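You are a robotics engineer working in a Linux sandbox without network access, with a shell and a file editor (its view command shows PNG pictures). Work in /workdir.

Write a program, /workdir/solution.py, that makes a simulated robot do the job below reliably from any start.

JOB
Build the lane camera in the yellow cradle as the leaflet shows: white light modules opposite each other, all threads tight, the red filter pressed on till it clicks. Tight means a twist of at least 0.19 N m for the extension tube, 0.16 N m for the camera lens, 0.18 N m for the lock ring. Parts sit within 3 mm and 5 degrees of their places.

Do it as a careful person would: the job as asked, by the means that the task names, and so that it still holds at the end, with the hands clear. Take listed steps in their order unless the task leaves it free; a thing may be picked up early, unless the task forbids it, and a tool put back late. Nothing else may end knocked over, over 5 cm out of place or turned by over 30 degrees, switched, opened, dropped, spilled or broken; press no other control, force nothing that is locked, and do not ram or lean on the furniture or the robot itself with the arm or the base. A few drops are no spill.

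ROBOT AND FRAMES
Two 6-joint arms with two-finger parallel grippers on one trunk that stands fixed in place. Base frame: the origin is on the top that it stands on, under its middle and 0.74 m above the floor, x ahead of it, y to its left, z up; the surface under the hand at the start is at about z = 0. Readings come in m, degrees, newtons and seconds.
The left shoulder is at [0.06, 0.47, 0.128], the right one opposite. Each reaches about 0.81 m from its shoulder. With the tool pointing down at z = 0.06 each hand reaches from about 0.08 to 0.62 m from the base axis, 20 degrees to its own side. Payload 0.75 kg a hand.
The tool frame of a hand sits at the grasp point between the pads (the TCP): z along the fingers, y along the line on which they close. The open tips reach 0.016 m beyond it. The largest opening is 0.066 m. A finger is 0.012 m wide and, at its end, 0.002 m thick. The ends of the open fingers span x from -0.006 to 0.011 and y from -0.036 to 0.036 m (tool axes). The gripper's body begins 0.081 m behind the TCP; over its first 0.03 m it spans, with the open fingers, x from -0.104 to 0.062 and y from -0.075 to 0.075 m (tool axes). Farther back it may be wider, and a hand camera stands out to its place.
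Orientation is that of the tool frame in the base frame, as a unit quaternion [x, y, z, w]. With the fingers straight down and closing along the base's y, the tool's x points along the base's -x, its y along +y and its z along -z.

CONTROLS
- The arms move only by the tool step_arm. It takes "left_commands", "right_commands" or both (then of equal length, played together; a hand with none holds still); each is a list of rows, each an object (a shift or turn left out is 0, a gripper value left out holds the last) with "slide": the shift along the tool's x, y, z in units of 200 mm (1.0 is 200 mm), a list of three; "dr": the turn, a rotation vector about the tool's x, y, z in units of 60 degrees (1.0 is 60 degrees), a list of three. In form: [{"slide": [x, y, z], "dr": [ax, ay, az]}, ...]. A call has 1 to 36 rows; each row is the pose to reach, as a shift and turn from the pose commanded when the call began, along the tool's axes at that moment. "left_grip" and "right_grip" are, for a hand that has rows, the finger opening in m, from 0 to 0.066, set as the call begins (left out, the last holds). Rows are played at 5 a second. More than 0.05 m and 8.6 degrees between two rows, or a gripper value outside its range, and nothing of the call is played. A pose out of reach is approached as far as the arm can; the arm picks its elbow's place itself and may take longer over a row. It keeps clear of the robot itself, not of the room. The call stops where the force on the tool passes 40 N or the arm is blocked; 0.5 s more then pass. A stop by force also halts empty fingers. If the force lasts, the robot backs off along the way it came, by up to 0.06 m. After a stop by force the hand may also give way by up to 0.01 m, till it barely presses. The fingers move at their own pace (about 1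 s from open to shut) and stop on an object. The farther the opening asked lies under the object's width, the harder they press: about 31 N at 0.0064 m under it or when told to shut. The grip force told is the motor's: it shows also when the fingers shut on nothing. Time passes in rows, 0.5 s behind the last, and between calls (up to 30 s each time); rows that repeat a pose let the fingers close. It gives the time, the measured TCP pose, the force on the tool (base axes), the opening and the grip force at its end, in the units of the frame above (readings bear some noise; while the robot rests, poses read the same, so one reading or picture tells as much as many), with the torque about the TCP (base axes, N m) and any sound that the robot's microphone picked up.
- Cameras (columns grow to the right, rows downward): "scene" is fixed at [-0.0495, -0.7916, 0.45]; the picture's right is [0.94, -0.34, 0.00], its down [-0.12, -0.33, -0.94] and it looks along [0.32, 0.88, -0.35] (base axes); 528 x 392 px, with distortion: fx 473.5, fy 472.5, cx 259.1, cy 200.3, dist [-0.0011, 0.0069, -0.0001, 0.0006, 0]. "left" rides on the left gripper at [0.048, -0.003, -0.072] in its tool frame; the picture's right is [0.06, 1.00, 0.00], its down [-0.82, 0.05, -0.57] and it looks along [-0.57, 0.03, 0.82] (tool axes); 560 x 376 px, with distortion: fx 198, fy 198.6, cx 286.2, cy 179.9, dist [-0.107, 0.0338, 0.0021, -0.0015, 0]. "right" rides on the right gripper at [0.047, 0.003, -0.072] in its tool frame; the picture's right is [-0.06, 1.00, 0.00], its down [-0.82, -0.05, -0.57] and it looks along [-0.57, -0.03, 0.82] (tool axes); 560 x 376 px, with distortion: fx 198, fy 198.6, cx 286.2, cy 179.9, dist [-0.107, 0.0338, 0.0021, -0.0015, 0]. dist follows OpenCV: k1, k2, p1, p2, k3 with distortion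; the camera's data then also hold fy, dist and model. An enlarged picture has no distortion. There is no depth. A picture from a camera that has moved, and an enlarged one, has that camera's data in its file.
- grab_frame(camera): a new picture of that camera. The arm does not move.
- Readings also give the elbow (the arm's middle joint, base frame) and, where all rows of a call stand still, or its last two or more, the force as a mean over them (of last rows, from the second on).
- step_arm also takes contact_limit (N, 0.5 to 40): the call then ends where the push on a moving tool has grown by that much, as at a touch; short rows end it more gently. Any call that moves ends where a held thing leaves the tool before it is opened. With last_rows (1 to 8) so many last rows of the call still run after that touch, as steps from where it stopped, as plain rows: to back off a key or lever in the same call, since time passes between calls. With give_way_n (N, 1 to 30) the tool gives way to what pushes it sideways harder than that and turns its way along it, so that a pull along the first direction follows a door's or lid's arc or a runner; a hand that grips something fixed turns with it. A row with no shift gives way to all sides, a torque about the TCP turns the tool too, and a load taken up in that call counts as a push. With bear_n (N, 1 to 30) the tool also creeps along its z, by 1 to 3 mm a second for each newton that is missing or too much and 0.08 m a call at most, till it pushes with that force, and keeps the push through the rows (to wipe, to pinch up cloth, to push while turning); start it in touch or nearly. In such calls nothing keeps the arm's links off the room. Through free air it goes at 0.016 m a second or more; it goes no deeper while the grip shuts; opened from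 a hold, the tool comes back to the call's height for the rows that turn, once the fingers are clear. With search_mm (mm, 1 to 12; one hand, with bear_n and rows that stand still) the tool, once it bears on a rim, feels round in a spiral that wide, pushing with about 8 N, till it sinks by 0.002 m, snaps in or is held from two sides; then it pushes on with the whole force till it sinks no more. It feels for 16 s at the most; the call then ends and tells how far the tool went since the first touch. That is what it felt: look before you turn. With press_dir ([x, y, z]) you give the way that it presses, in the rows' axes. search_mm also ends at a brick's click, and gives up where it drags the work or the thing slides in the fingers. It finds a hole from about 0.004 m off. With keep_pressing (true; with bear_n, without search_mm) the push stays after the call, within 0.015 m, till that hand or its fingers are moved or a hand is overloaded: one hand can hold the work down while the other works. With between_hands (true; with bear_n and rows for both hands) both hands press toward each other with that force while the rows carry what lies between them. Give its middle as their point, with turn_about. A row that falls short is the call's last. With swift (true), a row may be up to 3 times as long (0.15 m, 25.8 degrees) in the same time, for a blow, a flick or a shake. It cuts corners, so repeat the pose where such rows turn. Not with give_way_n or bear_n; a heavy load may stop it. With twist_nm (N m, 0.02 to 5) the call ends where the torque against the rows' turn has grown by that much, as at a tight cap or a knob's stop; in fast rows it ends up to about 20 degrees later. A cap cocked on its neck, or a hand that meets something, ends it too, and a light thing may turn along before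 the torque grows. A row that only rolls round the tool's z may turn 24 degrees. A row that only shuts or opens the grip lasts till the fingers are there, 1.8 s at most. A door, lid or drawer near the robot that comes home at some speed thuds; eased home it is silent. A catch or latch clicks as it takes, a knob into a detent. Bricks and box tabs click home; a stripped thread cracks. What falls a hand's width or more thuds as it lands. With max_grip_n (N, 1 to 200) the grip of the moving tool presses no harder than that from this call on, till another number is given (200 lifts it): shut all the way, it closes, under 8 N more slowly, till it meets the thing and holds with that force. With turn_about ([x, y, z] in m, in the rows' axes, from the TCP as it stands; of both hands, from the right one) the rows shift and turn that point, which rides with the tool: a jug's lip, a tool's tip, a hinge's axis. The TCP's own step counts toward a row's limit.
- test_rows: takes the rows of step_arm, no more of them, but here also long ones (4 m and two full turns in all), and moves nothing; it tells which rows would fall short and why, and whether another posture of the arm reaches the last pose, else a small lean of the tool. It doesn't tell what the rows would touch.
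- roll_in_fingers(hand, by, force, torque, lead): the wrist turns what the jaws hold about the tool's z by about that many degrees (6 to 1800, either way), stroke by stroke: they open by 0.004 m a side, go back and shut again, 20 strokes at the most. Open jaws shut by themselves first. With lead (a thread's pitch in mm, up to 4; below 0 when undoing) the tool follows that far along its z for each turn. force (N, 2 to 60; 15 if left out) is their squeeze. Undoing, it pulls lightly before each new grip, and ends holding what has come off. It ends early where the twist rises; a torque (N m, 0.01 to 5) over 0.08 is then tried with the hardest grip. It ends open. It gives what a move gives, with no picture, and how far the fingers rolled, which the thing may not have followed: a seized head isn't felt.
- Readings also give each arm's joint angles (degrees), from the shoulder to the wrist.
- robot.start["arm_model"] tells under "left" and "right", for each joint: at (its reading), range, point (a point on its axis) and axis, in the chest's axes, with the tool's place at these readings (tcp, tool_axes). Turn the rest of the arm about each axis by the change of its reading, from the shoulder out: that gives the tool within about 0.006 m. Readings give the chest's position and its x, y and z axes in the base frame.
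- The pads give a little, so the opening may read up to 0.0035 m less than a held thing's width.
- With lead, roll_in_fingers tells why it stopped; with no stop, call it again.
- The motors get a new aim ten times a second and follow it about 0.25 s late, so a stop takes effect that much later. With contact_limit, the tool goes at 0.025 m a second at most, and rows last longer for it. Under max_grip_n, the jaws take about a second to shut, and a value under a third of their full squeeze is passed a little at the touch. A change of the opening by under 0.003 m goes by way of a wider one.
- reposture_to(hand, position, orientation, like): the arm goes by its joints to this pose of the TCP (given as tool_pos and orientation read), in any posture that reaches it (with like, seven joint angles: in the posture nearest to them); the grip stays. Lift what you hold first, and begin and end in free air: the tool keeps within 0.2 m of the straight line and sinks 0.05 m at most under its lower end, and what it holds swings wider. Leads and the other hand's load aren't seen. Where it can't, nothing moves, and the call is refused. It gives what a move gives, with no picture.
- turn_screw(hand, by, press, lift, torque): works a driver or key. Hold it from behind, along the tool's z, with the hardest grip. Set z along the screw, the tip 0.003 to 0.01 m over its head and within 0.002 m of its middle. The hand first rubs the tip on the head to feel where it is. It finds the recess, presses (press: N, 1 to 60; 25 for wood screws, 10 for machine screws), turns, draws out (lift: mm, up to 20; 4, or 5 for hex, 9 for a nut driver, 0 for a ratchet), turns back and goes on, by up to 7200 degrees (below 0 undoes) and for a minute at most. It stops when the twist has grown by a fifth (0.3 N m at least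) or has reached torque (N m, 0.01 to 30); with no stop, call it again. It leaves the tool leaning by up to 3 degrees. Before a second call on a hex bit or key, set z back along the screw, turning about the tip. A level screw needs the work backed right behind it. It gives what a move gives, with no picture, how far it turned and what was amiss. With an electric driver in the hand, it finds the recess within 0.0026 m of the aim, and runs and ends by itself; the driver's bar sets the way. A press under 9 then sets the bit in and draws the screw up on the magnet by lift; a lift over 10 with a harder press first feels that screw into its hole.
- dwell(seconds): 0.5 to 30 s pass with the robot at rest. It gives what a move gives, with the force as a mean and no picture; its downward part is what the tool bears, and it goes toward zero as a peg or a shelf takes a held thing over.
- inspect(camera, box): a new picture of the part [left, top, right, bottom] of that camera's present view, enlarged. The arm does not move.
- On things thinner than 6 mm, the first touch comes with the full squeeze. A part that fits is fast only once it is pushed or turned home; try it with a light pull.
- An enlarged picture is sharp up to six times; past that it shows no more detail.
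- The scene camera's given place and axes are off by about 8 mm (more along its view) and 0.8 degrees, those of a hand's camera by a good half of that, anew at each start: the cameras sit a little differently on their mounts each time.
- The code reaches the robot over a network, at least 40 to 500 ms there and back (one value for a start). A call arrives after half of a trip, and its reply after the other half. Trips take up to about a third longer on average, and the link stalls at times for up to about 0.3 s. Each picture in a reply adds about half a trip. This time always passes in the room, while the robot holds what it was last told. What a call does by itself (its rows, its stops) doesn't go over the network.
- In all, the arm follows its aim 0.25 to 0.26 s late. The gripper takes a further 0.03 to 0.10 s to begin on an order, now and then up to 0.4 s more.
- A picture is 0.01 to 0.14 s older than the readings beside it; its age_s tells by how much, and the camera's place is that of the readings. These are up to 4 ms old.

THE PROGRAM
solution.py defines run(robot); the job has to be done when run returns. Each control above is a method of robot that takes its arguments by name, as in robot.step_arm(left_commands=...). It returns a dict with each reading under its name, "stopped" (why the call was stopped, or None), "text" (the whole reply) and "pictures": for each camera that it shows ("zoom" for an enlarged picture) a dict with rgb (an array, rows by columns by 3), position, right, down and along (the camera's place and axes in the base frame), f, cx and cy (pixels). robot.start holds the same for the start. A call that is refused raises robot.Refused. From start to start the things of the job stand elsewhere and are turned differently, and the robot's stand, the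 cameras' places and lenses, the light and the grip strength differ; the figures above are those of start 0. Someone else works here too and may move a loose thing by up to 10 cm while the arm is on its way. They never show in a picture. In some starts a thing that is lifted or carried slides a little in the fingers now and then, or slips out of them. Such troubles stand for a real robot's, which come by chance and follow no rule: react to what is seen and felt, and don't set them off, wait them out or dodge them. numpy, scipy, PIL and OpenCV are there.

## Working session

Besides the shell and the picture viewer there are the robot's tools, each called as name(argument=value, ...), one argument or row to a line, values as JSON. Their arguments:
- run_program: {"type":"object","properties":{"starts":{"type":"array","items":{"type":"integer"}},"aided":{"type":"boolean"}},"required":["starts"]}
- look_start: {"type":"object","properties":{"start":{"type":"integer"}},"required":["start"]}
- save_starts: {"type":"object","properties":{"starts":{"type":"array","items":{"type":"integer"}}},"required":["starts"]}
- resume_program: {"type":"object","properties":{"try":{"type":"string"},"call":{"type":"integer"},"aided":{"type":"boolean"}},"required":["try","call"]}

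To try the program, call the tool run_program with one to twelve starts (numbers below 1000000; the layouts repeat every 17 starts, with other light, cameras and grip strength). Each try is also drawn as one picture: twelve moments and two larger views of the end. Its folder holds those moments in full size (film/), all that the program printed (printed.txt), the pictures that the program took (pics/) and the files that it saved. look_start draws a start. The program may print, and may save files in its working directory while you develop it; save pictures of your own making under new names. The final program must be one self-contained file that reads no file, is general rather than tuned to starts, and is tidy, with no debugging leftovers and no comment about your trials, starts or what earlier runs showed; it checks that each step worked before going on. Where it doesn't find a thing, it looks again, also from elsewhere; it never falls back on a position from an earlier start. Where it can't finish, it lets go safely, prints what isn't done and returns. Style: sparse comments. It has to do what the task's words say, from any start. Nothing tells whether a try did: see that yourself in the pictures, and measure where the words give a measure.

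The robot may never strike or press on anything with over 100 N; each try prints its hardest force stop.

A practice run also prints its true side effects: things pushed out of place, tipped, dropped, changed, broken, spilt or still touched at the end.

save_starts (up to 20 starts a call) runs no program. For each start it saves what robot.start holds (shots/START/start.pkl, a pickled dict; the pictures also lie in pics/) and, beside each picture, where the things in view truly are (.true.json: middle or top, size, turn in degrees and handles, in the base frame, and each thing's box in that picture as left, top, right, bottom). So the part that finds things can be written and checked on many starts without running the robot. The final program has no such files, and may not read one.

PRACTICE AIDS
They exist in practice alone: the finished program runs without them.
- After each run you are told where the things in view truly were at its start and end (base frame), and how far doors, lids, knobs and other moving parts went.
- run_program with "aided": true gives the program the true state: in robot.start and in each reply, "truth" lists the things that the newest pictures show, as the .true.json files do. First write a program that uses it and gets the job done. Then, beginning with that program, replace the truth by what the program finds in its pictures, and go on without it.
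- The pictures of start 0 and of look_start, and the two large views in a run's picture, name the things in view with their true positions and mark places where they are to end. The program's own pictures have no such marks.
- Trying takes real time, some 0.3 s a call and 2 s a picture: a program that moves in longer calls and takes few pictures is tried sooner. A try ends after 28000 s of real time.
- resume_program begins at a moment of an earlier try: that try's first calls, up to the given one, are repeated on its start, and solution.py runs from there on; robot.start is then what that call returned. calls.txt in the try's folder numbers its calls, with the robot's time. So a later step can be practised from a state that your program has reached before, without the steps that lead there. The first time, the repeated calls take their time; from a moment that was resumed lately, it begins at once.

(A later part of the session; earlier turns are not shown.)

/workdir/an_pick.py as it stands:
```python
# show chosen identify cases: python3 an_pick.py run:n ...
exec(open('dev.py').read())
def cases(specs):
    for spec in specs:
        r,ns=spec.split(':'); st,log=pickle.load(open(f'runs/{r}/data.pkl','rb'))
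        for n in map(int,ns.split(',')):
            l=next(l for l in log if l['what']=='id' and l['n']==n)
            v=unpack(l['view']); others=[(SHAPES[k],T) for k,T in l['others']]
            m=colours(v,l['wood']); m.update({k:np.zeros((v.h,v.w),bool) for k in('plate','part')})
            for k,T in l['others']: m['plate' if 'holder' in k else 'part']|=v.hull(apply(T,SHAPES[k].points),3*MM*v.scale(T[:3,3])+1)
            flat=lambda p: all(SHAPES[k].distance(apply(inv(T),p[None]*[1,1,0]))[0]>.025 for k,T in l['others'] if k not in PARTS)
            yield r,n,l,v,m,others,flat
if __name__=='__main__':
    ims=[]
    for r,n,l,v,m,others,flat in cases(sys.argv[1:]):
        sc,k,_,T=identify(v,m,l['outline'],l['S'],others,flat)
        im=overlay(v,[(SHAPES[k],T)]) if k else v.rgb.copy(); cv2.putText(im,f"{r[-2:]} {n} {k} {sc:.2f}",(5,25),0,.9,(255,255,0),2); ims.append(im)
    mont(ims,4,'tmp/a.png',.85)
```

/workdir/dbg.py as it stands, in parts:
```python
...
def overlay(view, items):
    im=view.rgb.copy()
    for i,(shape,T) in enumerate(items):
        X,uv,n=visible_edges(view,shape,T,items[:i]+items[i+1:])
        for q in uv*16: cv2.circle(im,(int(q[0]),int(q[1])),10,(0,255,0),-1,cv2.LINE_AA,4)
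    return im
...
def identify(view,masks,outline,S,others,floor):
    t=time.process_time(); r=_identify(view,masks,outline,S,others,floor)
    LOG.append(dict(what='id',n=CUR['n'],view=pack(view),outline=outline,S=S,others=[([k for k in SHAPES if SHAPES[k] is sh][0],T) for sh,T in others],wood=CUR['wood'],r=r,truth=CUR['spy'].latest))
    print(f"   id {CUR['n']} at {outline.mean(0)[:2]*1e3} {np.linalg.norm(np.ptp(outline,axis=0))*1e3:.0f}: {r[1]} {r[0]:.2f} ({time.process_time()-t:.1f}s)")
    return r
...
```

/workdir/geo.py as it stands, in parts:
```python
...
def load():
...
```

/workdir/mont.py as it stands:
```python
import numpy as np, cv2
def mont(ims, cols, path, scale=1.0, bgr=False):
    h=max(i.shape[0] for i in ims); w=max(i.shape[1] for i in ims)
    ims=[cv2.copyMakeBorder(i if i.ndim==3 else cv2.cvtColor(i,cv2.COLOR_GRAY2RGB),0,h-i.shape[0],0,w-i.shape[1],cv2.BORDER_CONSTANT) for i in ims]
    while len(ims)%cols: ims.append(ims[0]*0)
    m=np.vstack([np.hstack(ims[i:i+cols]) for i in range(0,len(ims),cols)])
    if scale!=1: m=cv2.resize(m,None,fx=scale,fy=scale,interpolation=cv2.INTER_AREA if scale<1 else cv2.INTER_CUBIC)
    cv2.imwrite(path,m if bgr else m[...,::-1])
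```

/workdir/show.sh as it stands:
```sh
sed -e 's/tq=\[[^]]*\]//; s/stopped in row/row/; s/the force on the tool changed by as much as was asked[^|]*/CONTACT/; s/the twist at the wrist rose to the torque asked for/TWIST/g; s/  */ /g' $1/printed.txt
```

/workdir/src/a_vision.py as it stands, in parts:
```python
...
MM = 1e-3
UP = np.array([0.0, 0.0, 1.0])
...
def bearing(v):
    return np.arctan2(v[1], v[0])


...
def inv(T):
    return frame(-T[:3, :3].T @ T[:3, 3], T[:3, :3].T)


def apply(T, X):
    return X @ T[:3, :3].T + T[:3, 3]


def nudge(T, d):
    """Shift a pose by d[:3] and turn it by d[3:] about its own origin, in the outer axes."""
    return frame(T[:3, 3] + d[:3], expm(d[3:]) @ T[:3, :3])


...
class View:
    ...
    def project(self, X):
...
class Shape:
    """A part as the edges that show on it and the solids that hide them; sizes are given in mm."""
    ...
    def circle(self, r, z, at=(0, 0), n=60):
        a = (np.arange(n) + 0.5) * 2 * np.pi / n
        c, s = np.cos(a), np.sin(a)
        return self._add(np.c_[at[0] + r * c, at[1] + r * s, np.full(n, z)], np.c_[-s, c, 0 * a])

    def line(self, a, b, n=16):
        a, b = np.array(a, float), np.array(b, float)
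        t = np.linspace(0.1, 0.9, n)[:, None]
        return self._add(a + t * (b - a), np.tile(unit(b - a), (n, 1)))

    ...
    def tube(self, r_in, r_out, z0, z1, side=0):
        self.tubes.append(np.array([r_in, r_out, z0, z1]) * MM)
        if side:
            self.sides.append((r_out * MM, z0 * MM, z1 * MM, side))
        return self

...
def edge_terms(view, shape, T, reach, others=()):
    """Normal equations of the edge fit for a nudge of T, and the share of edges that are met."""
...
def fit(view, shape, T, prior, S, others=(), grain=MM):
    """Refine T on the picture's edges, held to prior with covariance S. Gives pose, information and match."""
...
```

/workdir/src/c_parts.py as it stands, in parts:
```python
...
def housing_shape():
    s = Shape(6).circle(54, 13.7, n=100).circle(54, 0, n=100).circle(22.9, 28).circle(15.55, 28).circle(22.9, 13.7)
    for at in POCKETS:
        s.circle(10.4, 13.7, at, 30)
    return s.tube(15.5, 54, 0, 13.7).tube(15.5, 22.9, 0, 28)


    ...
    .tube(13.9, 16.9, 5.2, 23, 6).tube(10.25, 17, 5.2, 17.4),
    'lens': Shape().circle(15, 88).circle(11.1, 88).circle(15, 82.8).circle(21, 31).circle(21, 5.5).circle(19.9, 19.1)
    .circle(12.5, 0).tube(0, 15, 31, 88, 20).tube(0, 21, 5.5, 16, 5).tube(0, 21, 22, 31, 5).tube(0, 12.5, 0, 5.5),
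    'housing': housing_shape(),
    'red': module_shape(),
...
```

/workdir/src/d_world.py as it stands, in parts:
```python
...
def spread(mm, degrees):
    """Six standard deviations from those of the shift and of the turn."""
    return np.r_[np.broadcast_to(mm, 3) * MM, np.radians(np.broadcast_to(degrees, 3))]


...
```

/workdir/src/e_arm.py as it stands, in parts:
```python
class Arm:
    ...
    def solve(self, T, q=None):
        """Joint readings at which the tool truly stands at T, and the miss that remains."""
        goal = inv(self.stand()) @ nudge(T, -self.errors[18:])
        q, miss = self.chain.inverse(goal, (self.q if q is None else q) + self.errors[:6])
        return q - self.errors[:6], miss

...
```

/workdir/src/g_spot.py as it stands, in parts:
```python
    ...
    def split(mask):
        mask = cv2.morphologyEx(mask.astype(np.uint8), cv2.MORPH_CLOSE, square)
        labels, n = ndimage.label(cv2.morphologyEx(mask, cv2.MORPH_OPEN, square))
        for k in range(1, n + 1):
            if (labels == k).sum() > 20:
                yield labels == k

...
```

View /workdir/tmp/a.png

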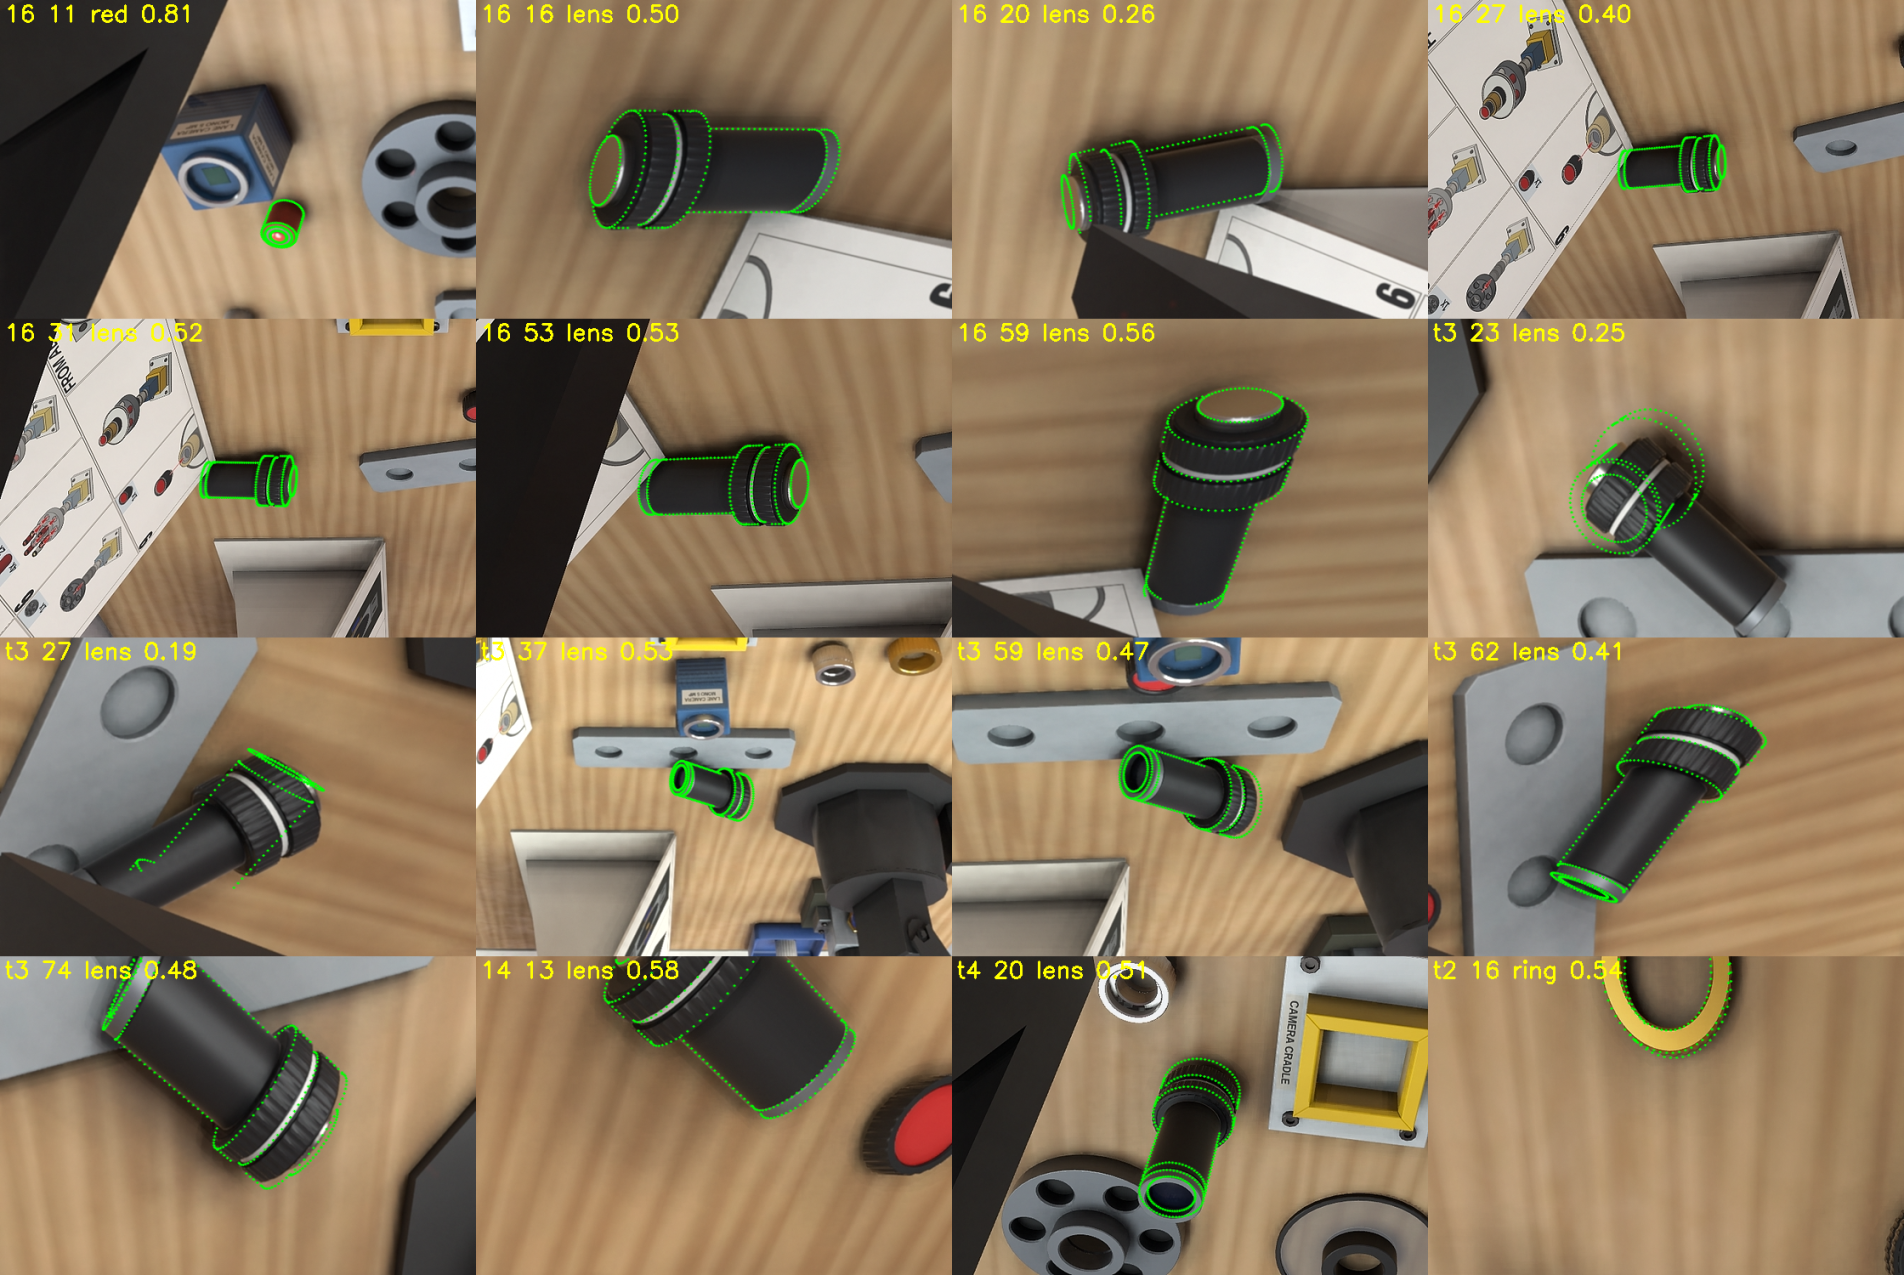

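```bash
cd /workdir && cat > an10.py <<'E'
exec(open('an_pick.py').read().split("if __name__")[0])
def lens(a=9.,rb=17.):
    return Shape().circle(15, 88).circle(11.1, 88).circle(15, 82.8).circle(21, 31).circle(21, a).circle(19.9, 19.1).circle(12.5, 0).tube(0, 15, 31, 88, 20).tube(0, 21, a, 16, 5).tube(0, 21, 22, 31, 5).tube(0, 12.5, 0, 5.5).tube(0,rb,5.5,a)
ims=[]
for r,n,l,v,m,others,flat in cases(['016_start16:16,59','016_start3:62,74']):
    sc,k,rough,T=identify(v,m,l['outline'],l['S'],others,flat)
    sh=lens(); S=np.diag(spread(10,8)**2)
    T,H,met=fit(v,sh,T,T,S,(),1.5*MM)
    print(met,T[:3,2],apply(T,44*MM*UP)*1e3,[t['centre'] for t in l['truth'] if 'lens' in t['name']])
    # unwrap: profile image (z along x, r along y) in the plane facing the camera
    eye=apply(inv(T),v.T[:3,3]); a=bearing(eye); rho=np.hypot(*eye[:2])
    z,r=np.meshgrid(np.arange(-5,95,.1),np.arange(-26,26,.1))
    ang=a+np.sign(r)*np.arccos(np.abs(r)*MM/rho)
    P=np.dstack([np.abs(r)*np.cos(ang),np.abs(r)*np.sin(ang),z])*MM
    uv=v.project(apply(T,P)).astype(np.float32)
    im=cv2.remap((255*(v.rgb/255)**.6).astype(np.uint8),uv,None,cv2.INTER_CUBIC)
    for zz in range(0,91,5): cv2.line(im,(zz*10+50,0),(zz*10+50,25),(255,255,0)); cv2.line(im,(zz*10+50,495),(zz*10+50,520),(255,255,0))
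    for rr in (12.5,15,17,21):
        for s in(-1,1):
            for x in range(0,1000,10): im[int(260+s*rr*10),x]=(0,255,0)
    ims.append(im)
mont(ims,2,'tmp/a.png',1)
E
python3 an10.py
```

```text
0.5873246826048352 [ 0.99  0.14 -0.02] [460.17 316.04  11.49] [[0.45, 0.313, 0.019]]
0.5555784557318075 [ 0.98  0.14 -0.11] [455.31 318.58  17.46] [[0.45, 0.313, 0.019]]
0.5767424921375184 [ 0.75 -0.66  0.05] [239.96 380.84  19.1 ] [[0.242, 0.372, 0.024]]
0.543541067688976 [ 0.73 -0.68  0.01] [237.33 377.5   24.14] [[0.242, 0.372, 0.024]]
```

View /workdir/tmp/a.png

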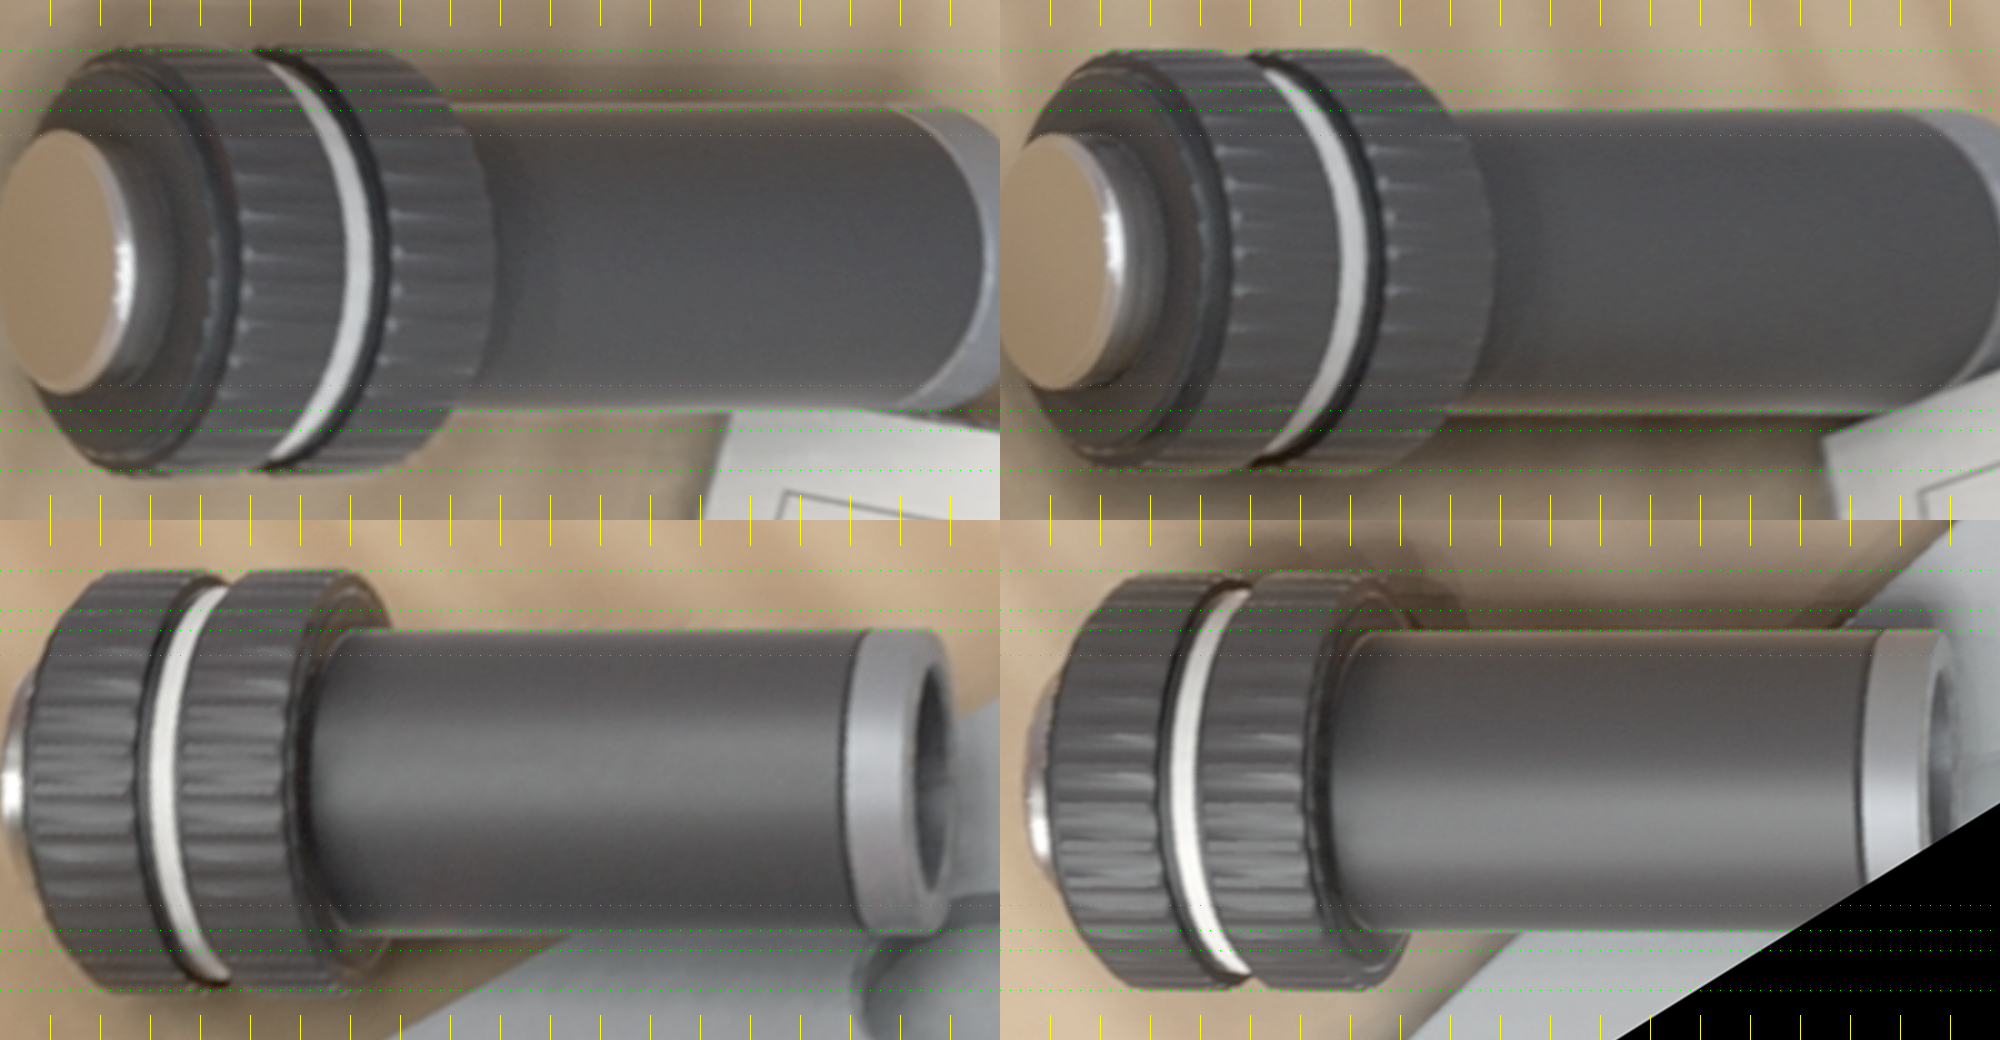

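```bash
cd /workdir && cat > an11.py <<'E'
exec(open('an_pick.py').read().split("if __name__")[0])
P0=dict(a0=7.,a1=17.,b0=21.,b1=30.,w0=18.5,w1=20.5,rw=20.,R=21.,nose=82.5,rin=11.1,rp=12.5,rt=15.,top=31.,rc=19.8)
def lens(p):
    g=type('g',(),p)
    return Shape().circle(g.rt, 88).circle(g.rin, 88).circle(15, g.nose).circle(g.R, g.b1).circle(g.R, g.a0).circle(g.rw, g.w0).circle(g.rw, g.w1).circle(g.rp, 0) \
      .tube(0, 15, 31, 88, 24).tube(0, g.R, g.a0, g.a1, 6).tube(0, g.R, g.b0, g.b1, 6).tube(0, 12.5, 0, 5.5).tube(0,g.rw,5.5,31)
D=[]
for r,n,l,v,m,others,flat in cases(['016_start16:16,59,53','016_start3:62,74,59','016_start14:13','016_start4:20,29','016_start6:18']):
    sc,k,rough,T=identify(v,m,l['outline'],l['S'],others,flat)
    if k=='lens': D.append([v,T])
S=np.diag(spread(10,8)**2)
def score(p,keep=False):
    sh=lens(p); out=[]
    for d in D:
        T=d[1]
        for reach in ([1.5,1,1,.7,.7,.5] if keep else [.6,.5,.5]):
            H,g,met=edge_terms(d[0],sh,T,reach*MM); T=nudge(T,np.linalg.solve(H+np.linalg.inv(S),g))
        out.append(met)
        if keep: d[1]=T
    return np.array(out)
p=dict(P0); print(score(p,True))
for it in range(3):
    for k in p:
        if k in('top','rc'): continue
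        vals=p[k]+np.array([-1,-.5,0,.5,1])*(1,.6,.3)[it]; s=[score({**p,k:x}).mean() for x in vals]; p[k]=vals[np.argmax(s)]
    print({k:round(float(x),1) for k,x in p.items()},score(p,True))
sh=lens(p); mont([overlay(v,[(sh,T)]) for v,T in D],4,'tmp/a.png',.85)
for v,T in D: print(T[:3,2],apply(T,44*MM*UP)*1e3)
E
python3 an11.py
```

```text
[0.64 0.69 0.6  0.58 0.52 0.55 0.71 0.55 0.78 0.8 ]
{'a0': 8.0, 'a1': 17.5, 'b0': 20.5, 'b1': 29.5, 'w0': 18.5, 'w1': 20.5, 'rw': 20.0, 'R': 21.0, 'nose': 82.5, 'rin': 11.1, 'rp': 12.5, 'rt': 15.0, 'top': 31.0, 'rc': 19.8} [0.69 0.73 0.64 0.62 0.52 0.59 0.73 0.56 0.8  0.81]
{'a0': 8.0, 'a1': 17.5, 'b0': 20.5, 'b1': 29.5, 'w0': 18.2, 'w1': 20.5, 'rw': 20.0, 'R': 21.0, 'nose': 82.2, 'rin': 11.1, 'rp': 12.5, 'rt': 15.0, 'top': 31.0, 'rc': 19.8} [0.7  0.75 0.64 0.62 0.54 0.6  0.74 0.54 0.79 0.81]
{'a0': 7.8, 'a1': 17.4, 'b0': 20.5, 'b1': 29.2, 'w0': 18.2, 'w1': 20.5, 'rw': 20.0, 'R': 21.0, 'nose': 82.2, 'rin': 11.1, 'rp': 12.5, 'rt': 15.2, 'top': 31.0, 'rc': 19.8} [0.71 0.75 0.64 0.62 0.54 0.59 0.75 0.56 0.79 0.8 ]
[ 0.99  0.14 -0.05] [458.45 316.    15.11]
[ 0.98  0.15 -0.13] [454.04 316.2   20.55]
[ 0.99  0.11 -0.08] [454.98 320.17  17.99]
[ 0.75 -0.66  0.05] [240.73 382.14  17.68]
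[ 0.73 -0.68 -0.02] [237.56 377.34  24.85]
[ 0.79 -0.61  0.02] [233.07 397.53  15.7 ]
[ 0.87 -0.48 -0.05] [494.84 219.34  11.63]
[0.   0.02 1.  ] [219.86  35.1   38.64]
[0.01 0.   1.  ] [224.18  38.32  44.73]
[ 0. -0.  1.] [171.12 284.29  44.89]
```

View /workdir/tmp/a.png

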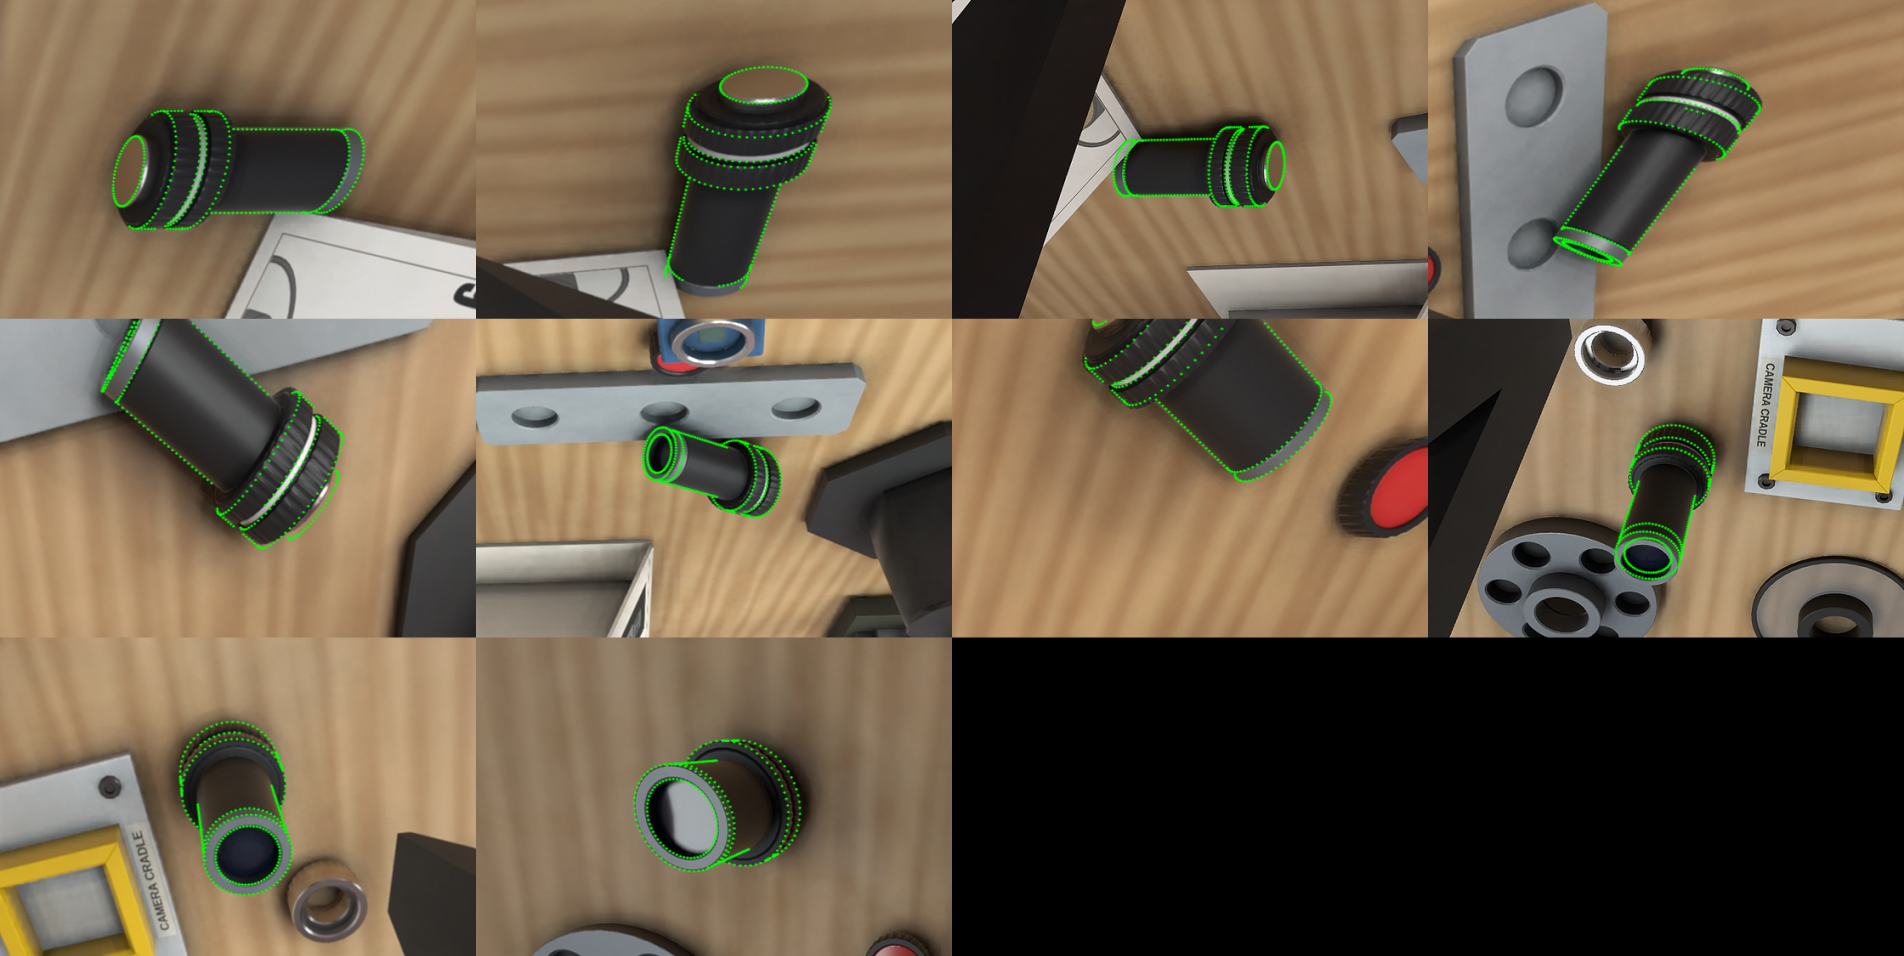

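```bash
cd /workdir && python3 - <<'E'
import re
s=open('src/c_parts.py').read()
a=s.index("    'lens': Shape()"); b=s.index("    'housing': housing_shape()")
s=s[:a]+"""    'lens': Shape().circle(15.05, 88).circle(11.1, 88).circle(15, 82.3).circle(21, 29.4).circle(21, 7.8)
    .circle(20, 18.2).circle(20, 20.5).circle(12.5, 0).tube(0, 15, 31, 88, 24).tube(0, 21, 7.8, 17.4, 6)
    .tube(0, 21, 20.5, 29.4, 6).tube(0, 20, 5.5, 31).tube(0, 12.5, 0, 5.5),
"""+s[b:]
open('src/c_parts.py','w').write(s)
E
for r in 012_start8 013_start8 013_start5 013_start7; do echo == $r; sh show.sh runs/$r | grep -i "roll" | cut -c1-260 | head -14; done
```

```text
== 012_start8
 roll: t=237.5 F=[-0.4, -0.1, -0.1] w=0.0517 g=0.0 [-1.93 -1.12 3.53 0.47 0.65 1.92] fingers rolled: 720.0|strokes: 6
 look 31 tube_rolled left tube 0.87 [ 0.55 -0.13 0.51]; cradle 0.99; body 0.54
 seen: t=237.5 F=[-0.4, -0.1, -0.1] w=0.0517 g=0.0 [-0.48 0.46 3.04 1. 1.17 1.94] fingers rolled: 720.0|strokes: 6
 roll: t=284.7 F=[0.2, -0.8, -0.1] w=0.0502 g=0.0 [-1.87 -0.04 4.77 0.78 1.37 38.99] TWIST fingers rolled: 380.0|strokes: 6|stopped: TWIST
 look 32 tube_rolled left tube 0.84 [-0.76 -1.23 2.07]; cradle 0.86; body 0.86
 seen: t=284.7 F=[0.2, -0.8, -0.1] w=0.0502 g=0.0 [-1.41 0.19 2.4 1.59 1.48 39.01] TWIST fingers rolled: 380.0|strokes: 6|stopped: TWIST
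 roll: t=402.9 F=[1.4, -2.1, 0.1] w=0.0619 g=0.1 [ 0.21 0.53 3.14 -0.1 0.75 -0.45] fingers rolled: 720.0|strokes: 6
 look 44 lens_rolled left lens 0.76 [-1.67 -0.52 0.68]; cover 0.29; cradle 0.89; body 0.53; red 0.82; red 0.38
 seen: t=402.9 F=[1.4, -2.1, 0.1] w=0.0619 g=0.1 [-0.16 0.76 2.85 0.17 0.22 -0.46] fingers rolled: 720.0|strokes: 6
 roll: t=442.4 F=[-0.2, -1.1, 0.8] w=0.0627 g=0.2 [-1.79 -1.47 -0.89 0.95 0.17 49.1 ] TWIST fingers rolled: 370.0|strokes: 5|stopped: TWIST
 look 45 lens_rolled left lens 0.48 [0. 0. 0.]; cover 0.82; cradle 0.98; body 0.59; ring 0.70
 seen: t=442.4 F=[-0.2, -1.1, 0.8] w=0.0627 g=0.2 [-0.96 -1.29 -0.51 1.15 0.19 48.99] TWIST fingers rolled: 370.0|strokes: 5|stopped: TWIST
== 013_start8
 roll: t=244.6 F=[-0.4, 1.8, -0.7] w=0.0505 g=0.0 [ -1.55 0.49 24.05 153.38 93.59 0.75] fingers rolled: 1050.0|strokes: 7
 roll: t=266.9 F=[0.6, -0.8, 0.8] w=0.0506 g=0.1 [ -2.29 -0.53 23.25 -62.86 168.44 -0.68] fingers rolled: 18.0|strokes: 2|stopped: TWIST
 roll0.2: t=280.0 F=[0.2, -1.4, -0.1] w=0.0503 g=0.1 fingers rolled: 0.0|strokes: 2|stopped: TWIST
 roll0.27: t=293.7 F=[-0.8, 1.1, -0.4] w=0.051 g=0.0 fingers rolled: 11.0|strokes: 2|stopped: TWIST
 roll: t=399.8 F=[-1.1, 1.9, -1.0] w=0.0632 g=0.1 [ -1.34 -1.13 29.11 -152.43 -92.52 0.65] fingers rolled: 1050.0|strokes: 7
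 roll: t=422.0 F=[2.2, -2.0, -0.5] w=0.0629 g=0.1 [ -0.64 -1.61 30.19 72.03 -164.31 -2.52] fingers rolled: 8.0|strokes: 2|stopped: TWIST
 roll0.2: t=435.3 F=[-1.2, 0.0, 0.0] w=0.0621 g=0.1 fingers rolled: 4.0|strokes: 2|stopped: TWIST
 roll0.27: t=448.7 F=[1.4, -1.7, 1.1] w=0.0623 g=0.0 fingers rolled: 4.0|strokes: 2|stopped: TWIST
 roll: t=1175.1 F=[-1.3, 0.9, 0.6] w=0.0 g=7.6 [ 5.46 4.92 -9.32 -116.16 137.22 -0.86] stops so far: 1, the hardest at 43 N|fingers rolled: 267.0|strokes: 3|stopped: the grip shut on nothing
 roll: t=1177.7 F=[-0.5, 1.2, 1.6] w=0.0 g=6.9 [ 5.46 4.92 -9.32 -116.16 137.22 -0.86] stops so far: 1, the hardest at 43 N|fingers rolled: 0.0|strokes: 0|stopped: the jaws are shut, and hold nothing
 roll: t=1180.3 F=[0.5, 0.4, 0.5] w=0.0 g=7.0 [ 5.46 4.92 -9.32 -116.16 137.22 -0.86] stops so far: 1, the hardest at 43 N|fingers rolled: 0.0|strokes: 0|stopped: the jaws are shut, and hold nothing
 roll: t=1182.8 F=[0.0, 0.5, 0.4] w=0.0 g=6.6 [ 5.46 4.83 -9.34 -116.1 137.2 -0.62] stops so far: 1, the hardest at 43 N|fingers rolled: 0.0|strokes: 0|stopped: the jaws are shut, and hold nothing
 roll: t=1185.4 F=[0.4, 0.1, 0.6] w=0.0 g=7.1 [ 5.46 4.83 -9.34 -116.1 137.2 -0.62] stops so far: 1, the hardest at 43 N|fingers rolled: 0.0|strokes: 0|stopped: the jaws are shut, and hold nothing
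 roll0.15: t=1188.0 F=[0.1, 1.0, 2.0] w=0.0 g=6.9 stops so far: 1, the hardest at 43 N|fingers rolled: 0.0|strokes: 0|stopped: the jaws are shut, and hold nothing
== 013_start5
 roll: t=235.8 F=[0.8, 0.7, 1.0] w=0.0002 g=18.0 [ 2.16 -0.43 14.42 -77.62 162.32 -0.35] fingers rolled: 160.0|strokes: 2|stopped: the grip shut on nothing
 roll: t=238.9 F=[-0.5, -0.3, 0.7] w=0.0002 g=17.8 [ 2.06 -0.42 14.2 -77.66 162.39 -0.22] fingers rolled: 0.0|strokes: 0|stopped: the jaws are shut, and hold nothing
 roll: t=241.9 F=[0.3, 0.4, 0.9] w=0.0002 g=17.8 [ 2.06 -0.32 14. -77.66 162.39 -0.22] fingers rolled: 0.0|strokes: 0|stopped: the jaws are shut, and hold nothing
 roll: t=245.0 F=[0.6, 0.8, 0.0] w=0.0002 g=18.0 [ 1.95 -0.62 13.59 -77.65 162.39 -0.22] fingers rolled: 0.0|strokes: 0|stopped: the jaws are shut, and hold nothing
 roll: t=248.1 F=[-0.6, 0.3, -0.5] w=0.0002 g=18.4 [ 1.95 -0.62 13.49 -77.65 162.39 -0.22] fingers rolled: 0.0|strokes: 0|stopped: the jaws are shut, and hold nothing
 roll0.2: t=251.2 F=[-0.1, 0.2, -0.3] w=0.0002 g=18.2 fingers rolled: 0.0|strokes: 0|stopped: the jaws are shut, and hold nothing
 roll0.27: t=254.2 F=[-0.1, 0.0, 0.4] w=0.0002 g=18.4 fingers rolled: 0.0|strokes: 0|stopped: the jaws are shut, and hold nothing
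 roll: t=332.3 F=[-1.4, -0.3, 1.0] w=0.0 g=15.9 [ 2.95 0.62 15.19 75.85 -163.15 -1.85] fingers rolled: 160.0|strokes: 2|stopped: the grip shut on nothing
 roll: t=335.4 F=[-0.6, 0.0, 0.1] w=0.0 g=15.5 [ 2.95 0.62 14.89 75.85 -163.15 -1.85] fingers rolled: 0.0|strokes: 0|stopped: the jaws are shut, and hold nothing
 roll: t=338.5 F=[-0.7, 0.1, 0.9] w=0.0 g=15.8 [ 2.95 0.82 14.69 75.84 -163.16 -1.85] fingers rolled: 0.0|strokes: 0|stopped: the jaws are shut, and hold nothing
 roll: t=341.5 F=[0.1, 1.1, 1.3] w=0.0 g=16.2 [ 2.95 0.82 14.49 75.84 -163.16 -1.85] fingers rolled: 0.0|strokes: 0|stopped: the jaws are shut, and hold nothing
 roll: t=344.7 F=[-1.1, 0.7, -0.3] w=0.0 g=16.0 [ 2.94 0.82 14.19 75.84 -163.16 -1.85] fingers rolled: 0.0|strokes: 0|stopped: the jaws are shut, and hold nothing
 roll0.2: t=347.8 F=[-0.2, 0.4, -0.1] w=0.0 g=16.4 fingers rolled: 0.0|strokes: 0|stopped: the jaws are shut, and hold nothing
 roll0.27: t=350.9 F=[-0.5, 0.5, 0.4] w=0.0 g=15.7 fingers rolled: 0.0|strokes: 0|stopped: the jaws are shut, and hold nothing
== 013_start7
 roll: t=257.2 F=[2.3, -2.9, 0.3] w=0.0655 g=0.2 [ -3.69 -0.06 29.21 168.1 61.09 0.38] fingers rolled: 701.0|strokes: 7
 roll: t=347.6 F=[2.0, -1.7, -0.3] w=0.066 g=0.0 [ -1.06 -1.12 29.3 142.9 -108.3 1.55] fingers rolled: 348.0|strokes: 7|stopped: TWIST
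 roll0.15: t=362.3 F=[1.5, -2.9, 0.9] w=0.0509 g=0.1 fingers rolled: 0.0|strokes: 2|stopped: TWIST
 roll0.2: t=376.0 F=[2.4, -2.7, 0.8] w=0.0512 g=0.1 fingers rolled: 5.0|strokes: 2|stopped: TWIST
 roll0.25: t=390.7 F=[0.9, -1.1, -0.1] w=0.0511 g=0.0 fingers rolled: 11.0|strokes: 2|stopped: TWIST
 roll0.3: t=432.9 F=[-0.9, 1.6, -1.9] w=0.066 g=0.1 fingers rolled: 169.0|strokes: 3|stopped: it turns too hard, or the strokes slip, at about 0.28 N m
 roll0.4: t=438.2 F=[-0.3, 2.9, -0.2] w=0.0 g=1.6 fingers rolled: 0.0|strokes: 0|stopped: the jaws are shut, and hold nothing
 roll0.55: t=440.5 F=[-1.5, 1.4, -1.2] w=0.0 g=2.2 fingers rolled: 0.0|strokes: 0|stopped: the jaws are shut, and hold nothing
 roll0.7: t=442.8 F=[-1.2, 1.2, 0.0] w=0.0 g=2.1 fingers rolled: 0.0|strokes: 0|stopped: the jaws are shut, and hold nothing
 roll0.9: t=445.1 F=[-0.7, 1.1, -0.2] w=0.0 g=2.0 fingers rolled: 0.0|strokes: 0|stopped: the jaws are shut, and hold nothing
 roll: t=490.6 F=[-1.8, 2.8, -0.3] w=0.0 g=26.0 [ -0.32 1.36 16.39 -47.01 173.56 1.12] fingers rolled: 0.0|strokes: 0|stopped: the jaws are shut, and hold nothing
 roll: t=492.9 F=[-1.6, 3.5, 0.8] w=0.0 g=26.1 [ -0.32 1.36 16.39 -47.01 173.56 1.12] fingers rolled: 0.0|strokes: 0|stopped: the jaws are shut, and hold nothing
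 roll: t=495.2 F=[-1.4, 2.6, 1.7] w=0.0 g=26.1 [ -0.22 1.36 16.29 -47.01 173.56 1.12] fingers rolled: 0.0|strokes: 0|stopped: the jaws are shut, and hold nothing
 roll: t=497.6 F=[-1.8, 2.8, 2.2] w=0.0 g=25.3 [ -0.22 1.26 16.29 -47.01 173.56 1.12] fingers rolled: 0.0|strokes: 0|stopped: the jaws are shut, and hold nothing
```

```bash
cd /workdir && sh show.sh runs/013_start7 | cut -c1-230 | sed -n 1,75p | grep -v "^ look" | tail -42; python3 - <<'E'
exec(open('dev.py').read())
st,log=pickle.load(open('runs/013_start7/data.pkl','rb'))
for l in log:
    if 'tube' in l.get('tag',''): 
        T=l['tool']; sh=np.array([.06,.47 if l['side']=='left' else -.47,.128])
        print(l['n'],l['tag'],l['side'],T[:3,3],np.linalg.norm(apply(T,np.array([0,0,-.2]))-sh).round(3),np.degrees(l['q']) if 'q' in l else '')
E
```

```text
fingers [0.99 0.99 0.96]
right [ 1.11 0.04 0.1 -3.31 -2.43 -0.71] [-4.25 0.62 -0.45 0.06 0.15 0.28] [ 7.75 -4.67 -5.53 -0.19 0.13 0.13]
fingers [1. 1. 1.]
left [ 1.11 0.43 -0.87 -3.94 1.28 -2.91] [ 0.79 -0.19 1.79 -0.12 0.5 -0.28] [-0.37 2.13 0.73 0.01 -0.11 0.39]
PICK body [276.99 134.54 -0.04] left [307.3 0. ] 0.01
 picked: t=114.2 F=[0.8, -0.8, -2.5] w=0.0435 g=32.9 
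 local [ 2.63 -0.2 41.32] [-0. 0.01 -1. ]
INSERT 270.0 None
 in: t=133.1 F=[2.1, -2.0, 3.8] w=0.0435 g=32.9 [ 0.11 -0.92 -1.33 -0.46 0.46 89.86] row 11 (left hand): CONTACT
 TRUE [('body', [0.31, -0.02, 0.034], [0.008, 0.06], 90.0, 0)]
 rel [ 0.1 -0.94 -1.88 -0.08 0.24 89.89]
 TRUE [('body', [0.31, -0.02, 0.034], [0.008, 0.06], 90.0, 0)]
PICK tube [383.56 129.02 -0.13] left [315. 0.] 0.08
 picked: t=154.5 F=[1.4, -0.4, -2.3] w=0.0325 g=32.8 
 local [-0.09 0.21 21.84] [-0.01 -0. -1. ]
INSERT 300.0 None
 in: t=175.6 F=[0.0, 0.5, 1.7] w=0.0323 g=33.1 [ 0.11 -0.27 4.2 -0.5 -0.13 -43.32] row 5 (left hand): CONTACT
 TRUE [('tube', [0.311, -0.02, 0.069], [0.058, 0.081], 45.0, 0)]
 roll: t=257.2 F=[2.3, -2.9, 0.3] w=0.0655 g=0.2 [ -3.69 -0.06 29.21 168.1 61.09 0.38] fingers rolled: 701.0|strokes: 7
 TRUE [('tube', [0.31, -0.019, 0.067], [0.056, 0.079], 52.0, 0)]
 roll: t=347.6 F=[2.0, -1.7, -0.3] w=0.066 g=0.0 [ -1.06 -1.12 29.3 142.9 -108.3 1.55] fingers rolled: 348.0|strokes: 7|stopped: TWIST
 TRUE [('tube', [0.31, -0.02, 0.067], [0.055, 0.078], 57.0, 0)]
 roll0.15: t=362.3 F=[1.5, -2.9, 0.9] w=0.0509 g=0.1 fingers rolled: 0.0|strokes: 2|stopped: TWIST
 TRUE [('tube', [0.31, -0.02, 0.067], [0.055, 0.078], 56.0, 0)]
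 roll0.2: t=376.0 F=[2.4, -2.7, 0.8] w=0.0512 g=0.1 fingers rolled: 5.0|strokes: 2|stopped: TWIST
 TRUE [('tube', [0.31, -0.02, 0.067], [0.055, 0.078], 56.0, 0)]
 roll0.25: t=390.7 F=[0.9, -1.1, -0.1] w=0.0511 g=0.0 fingers rolled: 11.0|strokes: 2|stopped: TWIST
 TRUE [('tube', [0.31, -0.02, 0.067], [0.055, 0.078], 56.0, 0)]
 roll0.3: t=432.9 F=[-0.9, 1.6, -1.9] w=0.066 g=0.1 fingers rolled: 169.0|strokes: 3|stopped: it turns too hard, or the strokes slip, at about 0.28 N m
 TRUE [('tube', [0.31, -0.02, 0.067], [0.055, 0.078], 47.0, 0)]
 roll0.4: t=438.2 F=[-0.3, 2.9, -0.2] w=0.0 g=1.6 fingers rolled: 0.0|strokes: 0|stopped: the jaws are shut, and hold nothing
 TRUE [('tube', [0.31, -0.019, 0.067], [0.055, 0.078], 47.0, 0)]
 roll0.55: t=440.5 F=[-1.5, 1.4, -1.2] w=0.0 g=2.2 fingers rolled: 0.0|strokes: 0|stopped: the jaws are shut, and hold nothing
 TRUE [('tube', [0.31, -0.02, 0.067], [0.055, 0.078], 47.0, 0)]
 roll0.7: t=442.8 F=[-1.2, 1.2, 0.0] w=0.0 g=2.1 fingers rolled: 0.0|strokes: 0|stopped: the jaws are shut, and hold nothing
 TRUE [('tube', [0.31, -0.02, 0.067], [0.055, 0.078], 47.0, 0)]
 roll0.9: t=445.1 F=[-0.7, 1.1, -0.2] w=0.0 g=2.0 fingers rolled: 0.0|strokes: 0|stopped: the jaws are shut, and hold nothing
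 TRUE [('tube', [0.31, -0.02, 0.067], [0.055, 0.078], 47.0, 0)]
 rel [-0. -0. 0. -0. 0. -0.]
 TRUE [('tube', [0.31, -0.02, 0.067], [0.055, 0.078], 47.0, 0)]
PICK lens [357.81 324.45 0.34] left [330. 0.] 0.07
21 tube_pick left [0.38 0.13 0.09] 0.493 [44.97 24.12 83.74  4.07 70.44  3.9 ]
22 tube_pick left [0.38 0.13 0.05] 0.486 [45.57 27.21 85.86  3.91 65.97  4.44]
23 tube_pick left [0.38 0.13 0.03] 0.482 [45.38 28.71 87.24  3.49 63.13  4.83]
24 tube_pick left [0.38 0.13 0.04] 0.484 [45.27 28.65 86.37  3.29 65.27  4.9 ]
25 tube_in left [ 0.31 -0.02  0.11] 0.578 [61.87 41.86 48.57  3.62 87.89  5.88]
26 tube_in left [ 0.31 -0.02  0.11] 0.578 [61.86 41.87 48.56  3.62 87.88  5.87]
27 tube_in left [ 0.31 -0.02  0.09] 0.571 [61.63 41.69 53.11  3.29 83.61  6.03]
28 tube_in left [ 0.31 -0.02  0.08] 0.569 [61.55 41.96 53.7   3.58 83.33  5.66]
29 tube_in left [ 0.31 -0.02  0.08] 0.567 [61.62 41.59 54.95  3.83 81.48  5.97]
30 tube_fix left [ 0.33 -0.01  0.1 ] 0.582 [  59.51   44.02   45.87    3.01   88.91 -112.96]
```

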